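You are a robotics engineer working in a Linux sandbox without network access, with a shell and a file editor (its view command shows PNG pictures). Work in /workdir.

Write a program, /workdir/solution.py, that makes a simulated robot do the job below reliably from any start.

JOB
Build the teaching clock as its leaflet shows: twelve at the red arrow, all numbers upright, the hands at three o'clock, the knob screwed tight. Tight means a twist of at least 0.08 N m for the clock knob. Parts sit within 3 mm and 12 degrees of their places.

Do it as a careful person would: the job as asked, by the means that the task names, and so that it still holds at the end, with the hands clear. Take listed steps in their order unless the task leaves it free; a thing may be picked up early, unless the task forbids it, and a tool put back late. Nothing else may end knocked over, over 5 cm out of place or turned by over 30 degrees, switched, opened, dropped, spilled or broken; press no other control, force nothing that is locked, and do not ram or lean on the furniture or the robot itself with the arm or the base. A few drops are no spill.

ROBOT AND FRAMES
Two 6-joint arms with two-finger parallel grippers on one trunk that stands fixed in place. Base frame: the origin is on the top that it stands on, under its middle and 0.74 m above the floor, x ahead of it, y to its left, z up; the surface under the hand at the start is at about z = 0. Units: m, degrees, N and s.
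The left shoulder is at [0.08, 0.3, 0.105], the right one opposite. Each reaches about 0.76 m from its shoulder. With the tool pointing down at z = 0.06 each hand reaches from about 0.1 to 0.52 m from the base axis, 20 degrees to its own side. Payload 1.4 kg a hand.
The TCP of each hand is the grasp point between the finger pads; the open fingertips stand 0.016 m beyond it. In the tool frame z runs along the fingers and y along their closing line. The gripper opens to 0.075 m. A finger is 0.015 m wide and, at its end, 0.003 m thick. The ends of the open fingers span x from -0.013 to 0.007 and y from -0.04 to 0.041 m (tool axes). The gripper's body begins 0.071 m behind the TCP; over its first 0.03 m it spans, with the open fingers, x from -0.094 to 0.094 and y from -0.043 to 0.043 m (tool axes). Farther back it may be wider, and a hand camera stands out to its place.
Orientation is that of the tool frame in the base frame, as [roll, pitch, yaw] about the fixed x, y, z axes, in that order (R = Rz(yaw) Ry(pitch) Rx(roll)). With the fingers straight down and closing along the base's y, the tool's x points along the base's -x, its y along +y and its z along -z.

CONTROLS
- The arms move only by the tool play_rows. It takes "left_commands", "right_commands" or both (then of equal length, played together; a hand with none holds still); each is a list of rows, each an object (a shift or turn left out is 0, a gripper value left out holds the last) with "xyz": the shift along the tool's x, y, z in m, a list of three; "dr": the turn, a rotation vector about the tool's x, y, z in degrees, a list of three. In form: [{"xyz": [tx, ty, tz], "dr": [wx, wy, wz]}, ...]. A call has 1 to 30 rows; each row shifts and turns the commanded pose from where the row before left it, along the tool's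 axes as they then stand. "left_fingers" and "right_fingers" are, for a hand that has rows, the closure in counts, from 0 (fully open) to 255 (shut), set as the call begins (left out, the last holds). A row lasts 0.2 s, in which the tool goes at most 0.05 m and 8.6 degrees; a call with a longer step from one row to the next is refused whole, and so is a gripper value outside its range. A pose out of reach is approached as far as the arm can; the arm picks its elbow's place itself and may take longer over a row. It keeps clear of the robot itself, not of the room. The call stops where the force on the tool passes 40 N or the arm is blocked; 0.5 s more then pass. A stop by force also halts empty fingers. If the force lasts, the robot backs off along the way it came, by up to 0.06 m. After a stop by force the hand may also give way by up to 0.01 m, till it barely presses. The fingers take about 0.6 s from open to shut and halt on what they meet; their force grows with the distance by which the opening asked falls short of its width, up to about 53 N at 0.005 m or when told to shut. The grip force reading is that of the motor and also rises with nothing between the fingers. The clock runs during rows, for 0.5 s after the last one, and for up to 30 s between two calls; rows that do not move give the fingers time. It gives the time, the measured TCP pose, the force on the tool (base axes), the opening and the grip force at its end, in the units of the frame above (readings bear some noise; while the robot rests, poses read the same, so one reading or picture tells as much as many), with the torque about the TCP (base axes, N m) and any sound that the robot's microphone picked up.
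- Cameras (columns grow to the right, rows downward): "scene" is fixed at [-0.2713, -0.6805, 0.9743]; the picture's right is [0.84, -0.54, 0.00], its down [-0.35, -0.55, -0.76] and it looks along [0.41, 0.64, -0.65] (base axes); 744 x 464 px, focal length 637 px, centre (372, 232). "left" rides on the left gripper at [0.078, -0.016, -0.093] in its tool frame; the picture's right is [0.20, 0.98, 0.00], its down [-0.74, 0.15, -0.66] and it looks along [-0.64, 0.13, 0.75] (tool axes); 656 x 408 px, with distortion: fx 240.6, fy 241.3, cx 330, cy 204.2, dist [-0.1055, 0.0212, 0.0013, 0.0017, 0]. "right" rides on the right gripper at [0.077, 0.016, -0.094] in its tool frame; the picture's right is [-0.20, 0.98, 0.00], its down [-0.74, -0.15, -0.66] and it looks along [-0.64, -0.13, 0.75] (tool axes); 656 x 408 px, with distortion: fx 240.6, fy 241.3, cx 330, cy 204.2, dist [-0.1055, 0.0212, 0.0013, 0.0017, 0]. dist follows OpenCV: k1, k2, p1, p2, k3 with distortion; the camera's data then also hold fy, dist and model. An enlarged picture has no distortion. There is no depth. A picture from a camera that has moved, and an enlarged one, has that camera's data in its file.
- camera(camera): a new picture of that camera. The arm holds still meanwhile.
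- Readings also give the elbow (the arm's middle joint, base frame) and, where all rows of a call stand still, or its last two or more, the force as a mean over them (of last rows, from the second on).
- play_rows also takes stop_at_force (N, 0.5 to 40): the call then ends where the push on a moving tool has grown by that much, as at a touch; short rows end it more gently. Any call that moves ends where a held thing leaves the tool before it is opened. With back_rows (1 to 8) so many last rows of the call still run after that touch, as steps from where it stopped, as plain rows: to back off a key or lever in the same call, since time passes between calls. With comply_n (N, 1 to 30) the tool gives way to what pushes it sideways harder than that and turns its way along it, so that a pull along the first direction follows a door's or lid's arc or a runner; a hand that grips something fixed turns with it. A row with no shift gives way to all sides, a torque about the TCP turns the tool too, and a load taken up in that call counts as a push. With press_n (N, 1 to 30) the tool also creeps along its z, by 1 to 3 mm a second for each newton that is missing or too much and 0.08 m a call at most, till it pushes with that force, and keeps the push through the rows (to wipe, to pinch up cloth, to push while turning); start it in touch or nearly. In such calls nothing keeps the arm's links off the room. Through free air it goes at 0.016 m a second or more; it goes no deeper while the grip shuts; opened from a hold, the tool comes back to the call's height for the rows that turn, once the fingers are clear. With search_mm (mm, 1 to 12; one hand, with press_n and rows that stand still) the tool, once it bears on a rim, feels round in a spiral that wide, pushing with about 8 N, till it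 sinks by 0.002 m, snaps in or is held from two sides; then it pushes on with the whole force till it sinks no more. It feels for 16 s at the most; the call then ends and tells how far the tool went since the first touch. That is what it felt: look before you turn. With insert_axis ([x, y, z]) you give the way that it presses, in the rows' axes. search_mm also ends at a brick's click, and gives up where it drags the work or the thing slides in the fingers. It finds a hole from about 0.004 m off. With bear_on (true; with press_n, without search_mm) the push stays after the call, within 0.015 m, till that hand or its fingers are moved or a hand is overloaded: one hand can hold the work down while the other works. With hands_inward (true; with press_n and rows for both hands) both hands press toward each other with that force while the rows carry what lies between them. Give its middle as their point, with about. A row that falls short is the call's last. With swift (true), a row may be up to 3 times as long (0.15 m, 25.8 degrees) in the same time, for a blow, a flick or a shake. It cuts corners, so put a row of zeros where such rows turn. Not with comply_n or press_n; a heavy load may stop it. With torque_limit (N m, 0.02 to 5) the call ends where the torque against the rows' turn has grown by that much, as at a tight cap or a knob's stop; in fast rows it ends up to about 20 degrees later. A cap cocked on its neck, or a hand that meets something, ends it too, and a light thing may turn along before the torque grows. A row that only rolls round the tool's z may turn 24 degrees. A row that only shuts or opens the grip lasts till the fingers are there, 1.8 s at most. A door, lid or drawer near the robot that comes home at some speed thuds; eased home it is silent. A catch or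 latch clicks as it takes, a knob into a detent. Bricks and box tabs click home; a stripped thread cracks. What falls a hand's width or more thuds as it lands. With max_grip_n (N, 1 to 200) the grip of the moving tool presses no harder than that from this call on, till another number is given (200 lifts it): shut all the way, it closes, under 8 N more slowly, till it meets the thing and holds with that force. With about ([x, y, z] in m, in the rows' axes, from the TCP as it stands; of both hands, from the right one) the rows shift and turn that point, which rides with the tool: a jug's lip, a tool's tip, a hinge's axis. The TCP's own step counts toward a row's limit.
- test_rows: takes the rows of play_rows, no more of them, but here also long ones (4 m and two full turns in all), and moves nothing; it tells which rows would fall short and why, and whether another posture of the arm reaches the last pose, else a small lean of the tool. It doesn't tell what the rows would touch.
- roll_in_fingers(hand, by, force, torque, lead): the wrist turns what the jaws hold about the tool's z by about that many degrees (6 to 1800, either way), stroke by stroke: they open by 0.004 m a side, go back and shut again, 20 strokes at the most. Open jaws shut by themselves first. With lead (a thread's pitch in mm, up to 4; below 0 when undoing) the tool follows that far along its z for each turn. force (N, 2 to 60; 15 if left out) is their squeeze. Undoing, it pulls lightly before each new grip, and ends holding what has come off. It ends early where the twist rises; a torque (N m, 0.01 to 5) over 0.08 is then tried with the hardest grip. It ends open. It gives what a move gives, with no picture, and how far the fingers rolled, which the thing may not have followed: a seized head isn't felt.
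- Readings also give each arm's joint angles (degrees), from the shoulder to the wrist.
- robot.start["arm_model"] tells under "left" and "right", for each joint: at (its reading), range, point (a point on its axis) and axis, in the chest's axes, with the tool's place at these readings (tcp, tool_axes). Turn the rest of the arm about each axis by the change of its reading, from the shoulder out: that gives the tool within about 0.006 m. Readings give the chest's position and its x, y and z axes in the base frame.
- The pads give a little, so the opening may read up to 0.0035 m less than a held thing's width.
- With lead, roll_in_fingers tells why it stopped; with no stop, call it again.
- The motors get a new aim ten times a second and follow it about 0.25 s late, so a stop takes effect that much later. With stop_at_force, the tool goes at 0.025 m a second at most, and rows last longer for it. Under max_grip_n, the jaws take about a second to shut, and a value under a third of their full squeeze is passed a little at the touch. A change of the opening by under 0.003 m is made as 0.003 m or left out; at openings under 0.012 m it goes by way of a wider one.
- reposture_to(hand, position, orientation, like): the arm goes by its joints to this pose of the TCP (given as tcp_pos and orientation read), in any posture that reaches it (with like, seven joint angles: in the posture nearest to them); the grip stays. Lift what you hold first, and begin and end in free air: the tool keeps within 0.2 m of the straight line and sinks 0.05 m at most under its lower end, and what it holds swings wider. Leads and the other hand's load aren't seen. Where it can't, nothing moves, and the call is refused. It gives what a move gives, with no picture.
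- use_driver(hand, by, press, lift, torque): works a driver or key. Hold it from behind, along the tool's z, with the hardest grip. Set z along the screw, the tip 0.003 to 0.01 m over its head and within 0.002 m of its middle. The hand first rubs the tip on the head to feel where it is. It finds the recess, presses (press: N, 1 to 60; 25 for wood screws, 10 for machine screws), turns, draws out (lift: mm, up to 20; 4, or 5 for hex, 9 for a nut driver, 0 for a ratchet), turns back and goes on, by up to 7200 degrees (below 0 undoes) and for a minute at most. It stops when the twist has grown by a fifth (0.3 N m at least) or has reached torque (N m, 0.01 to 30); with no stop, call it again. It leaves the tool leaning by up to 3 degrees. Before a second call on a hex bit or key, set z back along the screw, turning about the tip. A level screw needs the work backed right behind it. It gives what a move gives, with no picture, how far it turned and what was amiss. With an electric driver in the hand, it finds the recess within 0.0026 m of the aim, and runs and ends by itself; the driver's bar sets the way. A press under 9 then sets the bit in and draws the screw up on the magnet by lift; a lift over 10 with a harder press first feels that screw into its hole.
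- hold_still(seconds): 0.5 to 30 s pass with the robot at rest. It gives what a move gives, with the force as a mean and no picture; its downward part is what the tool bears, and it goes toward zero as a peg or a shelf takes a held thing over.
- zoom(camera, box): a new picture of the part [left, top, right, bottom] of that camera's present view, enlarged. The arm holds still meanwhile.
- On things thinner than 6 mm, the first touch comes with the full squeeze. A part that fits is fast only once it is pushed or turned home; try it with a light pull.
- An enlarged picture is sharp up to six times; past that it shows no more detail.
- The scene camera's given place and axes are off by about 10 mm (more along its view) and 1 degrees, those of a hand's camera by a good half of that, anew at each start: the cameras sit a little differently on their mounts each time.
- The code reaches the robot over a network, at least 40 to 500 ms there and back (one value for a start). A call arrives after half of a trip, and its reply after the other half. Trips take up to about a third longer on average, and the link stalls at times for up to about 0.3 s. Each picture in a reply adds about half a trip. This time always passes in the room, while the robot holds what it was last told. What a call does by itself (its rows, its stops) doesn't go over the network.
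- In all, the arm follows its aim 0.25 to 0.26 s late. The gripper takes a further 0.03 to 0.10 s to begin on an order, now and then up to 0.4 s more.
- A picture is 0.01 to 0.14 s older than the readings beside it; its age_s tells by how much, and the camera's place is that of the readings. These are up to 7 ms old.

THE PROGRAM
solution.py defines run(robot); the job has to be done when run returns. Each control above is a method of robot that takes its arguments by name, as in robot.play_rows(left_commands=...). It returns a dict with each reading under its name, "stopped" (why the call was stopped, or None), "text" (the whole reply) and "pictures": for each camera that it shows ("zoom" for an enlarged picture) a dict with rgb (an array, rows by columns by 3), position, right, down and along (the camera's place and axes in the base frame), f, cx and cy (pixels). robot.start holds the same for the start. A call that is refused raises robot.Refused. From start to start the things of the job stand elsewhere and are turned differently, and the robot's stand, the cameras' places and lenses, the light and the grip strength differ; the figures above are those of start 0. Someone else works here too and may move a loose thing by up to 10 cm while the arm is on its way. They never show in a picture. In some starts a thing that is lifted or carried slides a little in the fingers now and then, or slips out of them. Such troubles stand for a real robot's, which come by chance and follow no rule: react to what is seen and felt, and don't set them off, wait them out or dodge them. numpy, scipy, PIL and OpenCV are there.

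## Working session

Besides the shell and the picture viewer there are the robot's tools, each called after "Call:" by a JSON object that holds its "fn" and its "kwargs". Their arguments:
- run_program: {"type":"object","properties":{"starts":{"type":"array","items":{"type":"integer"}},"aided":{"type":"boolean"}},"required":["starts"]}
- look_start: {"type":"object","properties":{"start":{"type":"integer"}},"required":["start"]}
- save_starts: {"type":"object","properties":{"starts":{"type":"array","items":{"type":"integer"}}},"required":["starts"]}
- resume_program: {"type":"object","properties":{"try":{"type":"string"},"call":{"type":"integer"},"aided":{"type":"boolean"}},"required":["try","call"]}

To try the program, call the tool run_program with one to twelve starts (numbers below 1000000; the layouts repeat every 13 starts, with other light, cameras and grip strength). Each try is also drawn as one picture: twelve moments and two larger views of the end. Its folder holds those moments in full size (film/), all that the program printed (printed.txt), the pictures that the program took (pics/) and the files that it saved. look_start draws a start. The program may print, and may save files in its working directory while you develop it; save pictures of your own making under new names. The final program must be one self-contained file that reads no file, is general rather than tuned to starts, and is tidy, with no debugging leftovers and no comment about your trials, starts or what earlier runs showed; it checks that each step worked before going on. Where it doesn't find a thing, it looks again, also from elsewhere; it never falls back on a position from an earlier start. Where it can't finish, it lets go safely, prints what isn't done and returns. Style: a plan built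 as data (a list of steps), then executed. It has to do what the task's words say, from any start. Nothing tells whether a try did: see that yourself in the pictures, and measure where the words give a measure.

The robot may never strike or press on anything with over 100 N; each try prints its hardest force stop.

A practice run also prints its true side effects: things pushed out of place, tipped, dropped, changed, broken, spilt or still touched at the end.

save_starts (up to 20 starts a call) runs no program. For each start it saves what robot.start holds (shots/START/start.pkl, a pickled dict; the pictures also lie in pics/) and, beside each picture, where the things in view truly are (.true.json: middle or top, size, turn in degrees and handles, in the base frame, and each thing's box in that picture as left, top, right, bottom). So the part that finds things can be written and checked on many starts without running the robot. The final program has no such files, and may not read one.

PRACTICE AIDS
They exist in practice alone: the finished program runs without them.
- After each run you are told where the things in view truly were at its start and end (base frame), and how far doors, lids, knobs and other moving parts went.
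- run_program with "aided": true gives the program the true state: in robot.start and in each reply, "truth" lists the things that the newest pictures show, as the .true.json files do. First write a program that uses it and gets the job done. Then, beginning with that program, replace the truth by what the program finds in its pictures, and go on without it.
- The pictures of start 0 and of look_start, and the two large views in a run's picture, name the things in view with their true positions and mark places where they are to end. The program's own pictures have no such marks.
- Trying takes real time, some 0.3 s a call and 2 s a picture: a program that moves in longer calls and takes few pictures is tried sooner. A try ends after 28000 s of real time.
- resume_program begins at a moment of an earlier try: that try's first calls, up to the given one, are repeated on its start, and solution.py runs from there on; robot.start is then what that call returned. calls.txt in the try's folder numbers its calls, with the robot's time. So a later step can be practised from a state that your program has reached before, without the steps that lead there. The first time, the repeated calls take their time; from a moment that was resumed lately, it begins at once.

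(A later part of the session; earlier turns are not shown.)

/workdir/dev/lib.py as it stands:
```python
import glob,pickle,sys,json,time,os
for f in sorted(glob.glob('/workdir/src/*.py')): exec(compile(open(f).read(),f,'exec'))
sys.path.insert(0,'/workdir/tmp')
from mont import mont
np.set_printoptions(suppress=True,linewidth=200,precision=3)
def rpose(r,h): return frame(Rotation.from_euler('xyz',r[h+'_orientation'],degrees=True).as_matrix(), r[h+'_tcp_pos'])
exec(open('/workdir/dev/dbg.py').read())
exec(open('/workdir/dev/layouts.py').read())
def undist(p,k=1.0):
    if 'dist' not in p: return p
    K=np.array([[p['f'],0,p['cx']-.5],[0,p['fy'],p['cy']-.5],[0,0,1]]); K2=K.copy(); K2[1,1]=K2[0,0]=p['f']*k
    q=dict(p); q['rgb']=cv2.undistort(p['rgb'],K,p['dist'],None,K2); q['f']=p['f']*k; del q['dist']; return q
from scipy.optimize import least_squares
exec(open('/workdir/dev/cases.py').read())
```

```bash
cd /workdir; wc -l src/*.py; cat src/15_body.py src/65_planner.py
```

```text
   155 src/10_geometry.py
    61 src/15_body.py
    62 src/20_kit.py
    62 src/21_numerals.py
   281 src/30_vision.py
    82 src/32_fingers.py
   132 src/34_parts.py
   107 src/40_calibration.py
   144 src/50_room.py
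   255 src/55_finding.py
   243 src/60_hand.py
   107 src/65_planner.py
   110 src/70_grips.py
   190 src/80_job.py
   247 src/82_survey.py
   446 src/85_skills.py
    57 src/90_plan.py
  2741 total


# ---------------------------------------------------------------------------
# The robot's body as balls: x, y, z and radius
# ---------------------------------------------------------------------------

def balls(start, end, radius, count):
    return lift(np.linspace(start, end, count), radius)


LINK_BALLS = [
    np.array([(0.015, 0, 0, 0.055)]),
    np.vstack([balls((0, 0, 0.06), (0, 0, 0.19), 0.038, 4), (0, 0, 0.25, 0.055)]),
    np.vstack([(-0.04, 0, 0.02, 0.052), balls((-0.06, 0, 0.07), (-0.06, 0, 0.2), 0.036, 4),
               (-0.06, 0, 0.245, 0.045)]),
    np.array([(0, 0, 0, 0.042), (0.0, 0, 0.04, 0.04), (-0.05, 0, 0.074, 0.036)]),
    np.array([(0, 0, 0, 0.042), (0, 0, 0.045, 0.04)]),
]
HAND_BALLS = np.vstack([
    balls((-0.044, -0.04, -0.092), (-0.044, 0.04, -0.092), 0.024, 3),
    balls((-0.078, -0.045, -0.085), (-0.078, 0.045, -0.085), 0.018, 4),
    balls((-0.01, -0.045, -0.085), (-0.01, 0.045, -0.085), 0.018, 4),
    balls((0.02, 0, -0.11), (0.055, 0, -0.11), 0.018, 2),
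    balls((0.082, -0.016, -0.099), (0.082, 0.016, -0.099), 0.021, 2),
])
FINGER_BALLS = np.array([
    (0.0, 0.0012, 0.0135, 0.0035), (-0.006, 0.0012, 0.0135, 0.0035), (-0.011, 0.002, 0.007, 0.0035),
    (0.0, 0.002, 0.007, 0.004), (-0.002, 0.002, -0.001, 0.005), (-0.013, 0.002, -0.001, 0.005),
    (-0.003, 0.003, -0.013, 0.008), (-0.02, 0.002, -0.011, 0.007), (-0.004, 0.008, -0.03, 0.011),
    (-0.024, 0.002, -0.03, 0.01), (-0.005, 0.012, -0.053, 0.016), (-0.031, 0.003, -0.055, 0.015),
])
MAST_BALLS = np.vstack([(0, 0, 0.01, 0.045), (0, 0, 0.055, 0.033),
                        balls((0, 0, 0.08), (-0.16, 0, 0.54), 0.024, 16),
                        balls((-0.16, 0, 0.54), (-0.16, 0, 0.66), 0.03, 4),
                        balls((-0.12, -0.025, 0.66), (-0.12, 0.025, 0.66), 0.045, 2)])


def foot_balls(side):
    x, y, _ = mount_of(side)
    return np.vstack([(x, y, 0.03, 0.05), balls((x, y - 0.075, -0.02), (x, y + 0.075, -0.02), 0.042, 5)])


FEET_BALLS = np.vstack([foot_balls(side) for side in SIDES] + [MAST_BALLS[:1]])


def hand_balls(opening):
    finger = FINGER_BALLS + (0, opening / 2, 0, 0)
    return np.vstack([HAND_BALLS, finger, finger * (1, -1, 1, 1)])


def placed(T, local):
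    """Balls carried by frames T, which may be many."""
    centres = local[:, :3] @ np.swapaxes(T[..., :3, :3], -1, -2) + T[..., None, :3, 3]
    return lift(centres, local[:, 3])


def gaps(these, those):
    """For each of these balls, the distance to the nearest of those."""
    square = (these[..., :3] ** 2).sum(-1)[..., None] + (those[..., :3] ** 2).sum(-1)[..., None, :] \
        - 2 * these[..., :3] @ np.swapaxes(those[..., :3], -1, -2)
    return (np.sqrt(np.maximum(square, 0)) - those[..., None, :, 3]).min(-1) - these[..., 3]


# ---------------------------------------------------------------------------
# Paths that touch nothing
# ---------------------------------------------------------------------------

SAFE = np.array([0.03, 0.02, 0.02, 0.08])  # to the room, to the robot itself, to low things, to the table
WIDENING = np.array([0.05, 0.05, 0.25, 0.4])  # how these gaps grow along the way out of a tight place
JOINT_COST = np.array([1.5, 1.3, 1.0, 0.6, 0.6, 0.5])


def load_balls(shape):
    """Balls that fill a part, in its own frame."""
    radius = min(shape.height / 2, 0.006)
    rim = shape.rim[::5] - (radius - shape.rounding) * shape.normals[::5]
    return lift(np.vstack([lift(rim, z) for z in {radius, shape.height - radius}]), radius + 0.001)


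def guarded_foot(side):
    """The foot, with the room that the robot's own guard keeps round it."""
    spheres = foot_balls(side)
    spheres[0, 3] += 0.028
    spheres[1:, 3] += 0.012
    return spheres


class Space:
    """The free space of one arm, as things stand."""

    def __init__(self, hand, other, room, solids, opening=None, load=None):
        self.hand, self.room, self.solids, self.opening = hand, room, solids, opening
        self.load = np.zeros((0, 4)) if load is None else load
        self.fixed = np.vstack([MAST_BALLS[:12] + (0, 0, 0, 0.008), guarded_foot(other.name)])
        self.other = np.vstack(other.body(other.q, FULL_OPENING)[:2]) + (0, 0, 0, 0.025)

    def gaps(self, q, ignore_other=False):
        """Least distances to the room, to the robot itself, to low things and to the table."""
        valid = np.isfinite(q).all(-1)
        arm, grip, tool = self.hand.body(np.nan_to_num(q), self.opening)
        every = np.concatenate([arm[..., 1:, :], grip, placed(tool, self.load)], -2)
        bulk = arm.shape[-2] - 1 + len(HAND_BALLS)
        robot = self.fixed if ignore_other else np.vstack([self.fixed, self.other])
        to_robot = np.min([gaps(every, robot).min(-1), gaps(grip, guarded_foot(self.hand.name)).min(-1),
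                           gaps(grip, arm[..., :9, :]).min(-1) + 0.015], 0)
        height = every[..., 2] - every[..., 3]
        to_things = np.full(height.shape, 0.05)
        to_things[height < 0.11] = solid_gaps(every[height < 0.11], self.solids)
        to_things[..., :bulk] = np.minimum(to_things[..., :bulk], height[..., :bulk]) - 0.004
        found = np.stack([self.room.gaps(every).min(-1), to_robot, to_things.min(-1), height.min(-1)], -1)
        return np.where(valid[..., None], found, -1.0)

    def is_free(self, q, share=1.0):
        return usable(q) & (self.gaps(q) > share * SAFE).all(-1)

    def waypoints(self, q):
        """Postures above this one and drawn in toward the arm's foot."""
        hand = self.hand
        T = hand.real(q)
        inward = unit(lift((mount_of(hand.name) - T[:3, 3])[:2], 0))
        moves = [(0, 0.03), (0, 0.06), (0.03, 0.04), (0.08, 0.06), (0.15, 0.08), (0.08, 0.0), (-0.06, 0.05)]
        near = hand.solve(np.array([shifted(T, *(back * inward + (0, 0, up))) for back, up in moves]))
        raised = q + RAD * np.array([(0, -10, 0, 0, 0, 0), (0, -15, 0, 15, 0, 0), (0, -30, 15, 5, 0, 0)])
        drawn = np.array([(q[0], shoulder * RAD, elbow * RAD, 80 * RAD, np.pi / 2, q[5])
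                          for shoulder, elbow in ((-15, 105), (5, 75))])
        return np.vstack([near, raised, drawn])

    def path(self, start, goal, random):
        """Corners of a free joint path, or None. Near its ends it may be as tight as they are."""
        ends = np.array([start, goal])
        end_gaps = self.gaps(ends) - 0.002
        end_points = forward(self.hand.name, ends)[:, :3, 3]

        def clear(q, share):
            away = norm(forward(self.hand.name, q)[:, None, :3, 3] - end_points)
            allowed = end_gaps + np.maximum(away - 0.01, 0)[..., None] * WIDENING
            return (self.gaps(q) >= np.minimum(allowed.min(1), share * SAFE)).all(-1)

        extra = np.vstack([self.waypoints(start), self.waypoints(goal)])
        for share, count in ((1.0, 0), (1.0, 60), (0.5, 200)):
            nodes = np.vstack([extra, travel_postures(random, count, ends)])
            nodes = nodes[usable(nodes)]
            nodes = np.vstack([ends, nodes[clear(nodes, share)]])
            cost = (abs(nodes[:, None] - nodes) * JOINT_COST).max(-1) + 0.15
            checked = set()
            for _ in range(150):
                before = dijkstra(cost, indices=1, return_predecessors=True)[1]
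                if before[0] < 0:
                    break
                route = [0]
                while route[-1] != 1:
                    route.append(before[route[-1]])
                for a, b in zip(route, route[1:]):
                    if (a, b) not in checked and not clear(joint_path(nodes[[a, b]], 2 * RAD), share).all():
                        cost[a, b] = cost[b, a] = np.inf
                        break
                    checked.add((a, b))
                else:
                    return nodes[route]
        return None


def travel_postures(random, count, ends):
    """Random postures with the hand high and pointing more or less down."""
    low, high = ends.min(0), ends.max(0)
    q = random.uniform((low[0] - 0.5, -0.6, 0.8, 0.6, 1.2, low[5] - 0.5),
                       (high[0] + 0.5, 0.9, 2.3, 1.5, 1.95, high[5] + 0.5), (count, 6))
    return q[abs(q[:, 1:4].sum(1) - 2.8) < 0.7]
```

```bash
cd /workdir; cat src/70_grips.py; cat tmp/g3.py; cat dev/guard.py
```

```text
# ---------------------------------------------------------------------------
# Ways to hold a part
# ---------------------------------------------------------------------------

PAD = np.array([-0.003, 0.0, 0.011])
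TIP_CORNERS = np.array([(0.0032, 0, FINGER_END), (-0.0083, 0, FINGER_END), (-0.0285, 0, -0.01)])
LEANS = RAD * np.array([0, 10, -10, 20, -20, 28, -30, 35, 42, -42, 47, 51])
FLATTEST_PUSH = 68 * RAD
HOVER = 0.035
GRIP_PLAY, RELEASE_PLAY = 0.016, 0.007


class Grip:
    """A pose of the tool in a part's frame, the width that it closes on, and how much it is disliked."""

    def __init__(self, pose, width, cost):
        self.pose, self.width, self.cost = pose, width, cost


def is_upright(T):
    return tilt_of(T) < 20 * RAD


def levelled(T):
    return flat(T[0, 3], T[1, 3], yaw_of(T), T[2, 3]) if is_upright(T) else T


def closing_lines(shape):
    """Directions across the part along which the fingers can close, each with its cost."""
    outline = shape.outlines[0]
    if shape in POINTERS:
        return [(angle * RAD, abs(angle) / 20) for angle in (-8, 0, 8)]
    if shape.is_round:
        return [(angle * RAD, 0.0) for angle in range(0, 180, 15)]
    if len(outline) > 8:
        return [(np.pi / 2, 0.0), (0.0, 0.8)]
    return [(np.arctan2(y, x), 0.0) for x, y in edge_normals(outline)[:len(outline) // 2]]


def grip_at(point, yaw, lean, lowest, pad=PAD):
    """The tool's pose with its pads over point and the fingers' ends at the height lowest."""
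    T = tool_pose((0, 0, 0), yaw, lean)
    return shifted(T, *(point - apply(T, pad)[:2]), lowest - apply(T, TIP_CORNERS)[:, 2].min())


def knob_grip(lean):
    return grip_at(np.zeros(2), 0.0, lean, 0.0045, PAD * (0, 1, 1))


def grips_of(shape, T=np.eye(4)):
    """Ways to take a part that rests at T."""
    heights = apply(T, shape.corners)[:, 2]
    if not is_upright(T):
        point, lowest = apply(T, shape.middle)[:2], heights.min() + max(np.ptp(heights) / 2 - 0.006, 0.001)
    else:
        point, lowest = T[:2, 3], T[2, 3] + (0.012 if shape in BLOCKS else 0.001)
    found = []
    for angle, cost in closing_lines(shape):
        x, y, z = T[:3, :2] @ heading(angle)
        width = np.ptp(shape.outlines[0] @ heading(angle))
        for side in (np.pi / 2, -np.pi / 2) if abs(z) < 0.25 else ():
            for lean in LEANS:
                if shape is KNOB and is_upright(T):
                    pose = flat(0, 0, angle + side) @ knob_grip(lean)
                else:
                    pose = inv(T) @ grip_at(point, np.arctan2(y, x) + side, lean, lowest)
                found.append(Grip(pose, width, cost + (lean / (22 * RAD)) ** 2 + 4 * abs(z)))
    return found


def best_leans(held):
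    """The leans of the tool in the order in which they leave the held part upright, with its tilts."""
    tilts = np.arccos(np.clip((tool_pose(np.zeros(3), 0.0, LEANS) @ held)[:, 2, 2], -1, 1))
    order = np.argsort(tilts)
    return LEANS[order], tilts[order]


def shun_cost(hand, q, shunned):
    """A penalty for postures near those in which something went wrong."""
    return sum(4 * np.exp(-(norm(q - failed) / 0.2) ** 2) for side, failed in shunned if side == hand.name)


def pushing_poses(random, toward, count):
    """Poses of the shut fingers with their end on the origin, most of them leaning toward that way."""
    lean = random.uniform(0, FLATTEST_PUSH, count)
    poses = tool_pose(np.zeros(3), toward + 0.5 * random.normal(size=count) ** 3, lean)
    poses = poses @ frame(turn(2, random.uniform(-np.pi, np.pi, count)))
    corners = np.vstack(finger_pieces(0.0)[:2])
    end, rest = (corners[part] @ np.swapaxes(poses[:, :3, :3], 1, 2) for part in (corners[:, 2] > 0, corners[:, 2] < 0))
    poses[:, :3, 3] = -lift(end[..., :2].mean(1), end[..., 2].min(1))
    return poses[rest[..., 2].min(1) > end[..., 2].min(1) + 0.005]


def posture_cost(space, poses, shunned=()):
    """How awkward it is to work at each of these tool poses from above; infinite where it can't be done."""
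    q, above = space.hand.solve(poses), space.hand.solve(flat(0, 0, 0, HOVER) @ poses)
    cost = np.full(q.shape[:-1], np.inf)
    good = usable(q) & usable(above) & (abs(q - above).max(-1) < 0.7)
    if good.any():
        q, above = q[good], above[good]
        gap = np.minimum(space.gaps(q, ignore_other=True), space.gaps(above, ignore_other=True))
        least, ample = np.array([0.006, 0.005, 0.0005, -0.004]), np.array([0.04, 0.03, 0.005, -0.002])
        tight = np.clip((ample - gap) / (ample - least), 0, None)
        cramped = np.clip(1 - np.minimum(joint_margin(q), joint_margin(above)) / (12 * RAD), 0, 1)
        stretched = np.clip((55 * RAD - above[:, 2]) / (25 * RAD), 0, 1.5)
        tried = shun_cost(space.hand, q, shunned)
        cost[good] = np.where((tight < 1).all(-1), tight ** 2 @ (4, 3, 2, 1) + cramped + stretched + tried, np.inf)
    return cost
exec(open('/workdir/dev/lib.py').read())
import collections
B=[d for d in pickle.load(open('tmp/guard.pkl','rb')) if d['k']!=0]
for d in B:
    k=d['k']; q=d['q'][-1] if k is None else (d['q'][k-1]+d['q'][k])/2
    d['L']=np.array(links(d['side'],q)); d['O']=np.array(links('left',d['other'])) if d['side']=='right' else d['L']
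L=np.array([d['L'] for d in B]); O=np.array([d['O'] for d in B]); op=np.array([d['opening'] for d in B]); free=np.array([d['k'] is None for d in B]); own=np.array([d['side']=='left' for d in B])
P0=dict(ax=-44,az=-92,ay=40,ar=24, bx=-78,bz=-85,by=45,br=18, cx=-10,cz=-85,cy=45,cr=18, mz=-110,mr=18, kx=82,kz=-99,ky=16,kr=21,
        fz=0,fy=70,fr=50,fx=0, gz=30,gr=50,gy=0, tx=15,tz=0,tr=55,ty=0, m0=54,m1=42,m2=32, arm=12, opn=0, upper=0)
names=list(P0); x0=np.array([P0[n] for n in names],float)
def parts(x):
    p=dict(zip(names,x/1000)); g=type('P',(),p)
    hand=np.vstack([balls((g.ax,-g.ay,g.az),(g.ax,g.ay,g.az),g.ar,3),balls((g.bx,-g.by,g.bz),(g.bx,g.by,g.bz),g.br,4),balls((g.cx,-g.cy,g.cz),(g.cx,g.cy,g.cz),g.cr,4),
      balls((0.02,0,g.mz),(0.055,0,g.mz),g.mr,2),balls((g.kx,-g.ky,g.kz),(g.kx,g.ky,g.kz),g.kr,2)])
    f=FINGER_BALLS+np.array([0,1,0,0])*((op*(1-10*g.opn)+0.075*10*g.opn)/2)[:,None,None]
    loc=np.concatenate([np.broadcast_to(hand,(len(B),)+hand.shape),f,f*(1,-1,1,1)],1)
    T=L[:,5]; grip=lift(np.einsum('nij,nkj->nki',T[:,:3,:3],loc[...,:3])+T[:,None,:3,3],loc[...,3])
    arm=np.concatenate([placed(L[:,i],LINK_BALLS[i]) for i in (2,3,4)],1)
    foot=np.vstack([balls((0.06+g.fx,0.3-g.fy,g.fz),(0.06+g.fx,0.3+g.fy,g.fz),g.fr,7),balls((0.06,0.3-g.gy,g.gz),(0.06,0.3+g.gy,g.gz),g.gr,3)])
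    mast=MAST_BALLS[:8].copy(); mast[0,3]=g.m0; mast[1,3]=g.m1; mast[2:,3]=g.m2
    tur=placed(O[:,0],balls((g.tx,-g.ty,g.tz),(g.tx,g.ty,g.tz),g.tr,2))
    up=placed(O[:,1],LINK_BALLS[1]+(0,0,0,g.upper))
    me=np.concatenate([grip,arm],1)
    G=dict(foot=gaps(me,foot),mast=gaps(me,mast),tur=gaps(me,tur),up=gaps(me,up))
    n=grip.shape[1]
    for k in('foot','tur','up'): G[k][own,n:]=1
    G['up'][:,n:]-=g.arm
    return G,n
def res(x):
    G,n=parts(x); g=np.min([v.min(1) for v in G.values()],0)*1000
    return np.concatenate([np.where(free,np.minimum(g,0),g),(x-x0)/12])
r=least_squares(res,x0+0.5,loss='soft_l1',f_scale=2,diff_step=None,x_scale=1,max_nfev=60)
print({n:round(v) for n,v in zip(names,r.x)})
G,n=parts(r.x); e=res(r.x)[:len(B)]
print(np.percentile(e[~free],[1,5,25,50,75,95,99]),np.percentile(e[free],[1,5,25]))
st=collections.defaultdict(list)
for i,d in enumerate(B):
    if free[i]: continue
    k=min(G,key=lambda k:G[k][i].min()); j=G[k][i].argmin()
    st[d['side'],k,'hand' if j<11 else 'cam' if j<15 else 'finger' if j<n else 'arm',d['opening']>0.02].append(e[i])
for k,v in sorted(st.items()):
    if len(v)>5: print(k,len(v),np.percentile(v,[0,10,50,90,100]).round())
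import pickle,re
def run(robot):
    b=Builder(robot); b.wake(); rnd=np.random.default_rng(5); out=[]
    for side,target,count in (('right','left',330),('left','left',330),('left','mast',170),('right','mast',170)):
        hand=b.hands[side=='right']; other=b.other(hand)
        b.park(other)
        b.travel(hand,RAD*np.array([30,-5,95,70,90,0]))
        centre=mount_of('left')[:2] if target=='left' else np.zeros(2)
        for opening in (0.045,0.0):
            hand.wait(4,opening=opening); n=0
            while n<count//2:
                a=rnd.uniform(-2.2,2.2); d=heading(a)
                T0=tool_pose(np.zeros(3),rnd.uniform(-np.pi,np.pi),rnd.choice(LEANS))
                if opening==0 and rnd.random()<0.6: T0=tool_pose(np.zeros(3),rnd.uniform(-np.pi,np.pi),rnd.uniform(0,55*RAD))@frame(turn(2,rnd.uniform(-np.pi,np.pi)))
                T0=shifted(T0,dz=rnd.uniform(0.002,0.014)-apply(T0,TIP_CORNERS)[:,2].min())
                radii=np.arange(0.22,0.03,-0.003)
                Ts=np.array([shifted(T0,*(centre+r*d)) for r in radii]); q=hand.solve(Ts)
                arm,grip,tool=hand.body(np.nan_to_num(q))
                obst=np.vstack([foot_balls('left'),MAST_BALLS[:8],other.body(other.q)[0]])
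                gap=gaps(np.concatenate([grip,arm[:,6:]],1),obst).min(1)
                if target=='left' and side=='left': gap=np.minimum(gap,gaps(grip,arm[:,:6]).min(1))
                if not (gap<0).any(): continue
                last=min(np.argmax(gap<0)+2,len(radii)); first=last-20
                if first<0 or not usable(q[first:last]).all() or abs(np.diff(q[first:last],axis=0)).max()>0.2: continue
                up=hand.solve(shifted(Ts[first],dz=0.05))
                if not usable(up): continue
                mid=RAD*np.array([0,-5,95,70,90,0]); mid[[0,5]]=(up[[0,5]]*(0.8,1))
                path=np.vstack([between(hand.q,mid,3)[1:],between(mid,up,6)[1:]])
                poses=np.concatenate([[hand.aim],forward(side,path),forward(side,q[first:last])])
                try: text=robot.test_rows(**{side+'_commands':rows_between(poses)})['text']
                except robot.Refused as e: text='refused '+str(e)
                out.append(dict(side=side,target=target,opening=hand.opening,q=q[first:last],other=other.q,text=text,lead=len(path))); n+=1
        hand.parked=False
    pickle.dump(out,open('guard.pkl','wb'))
```

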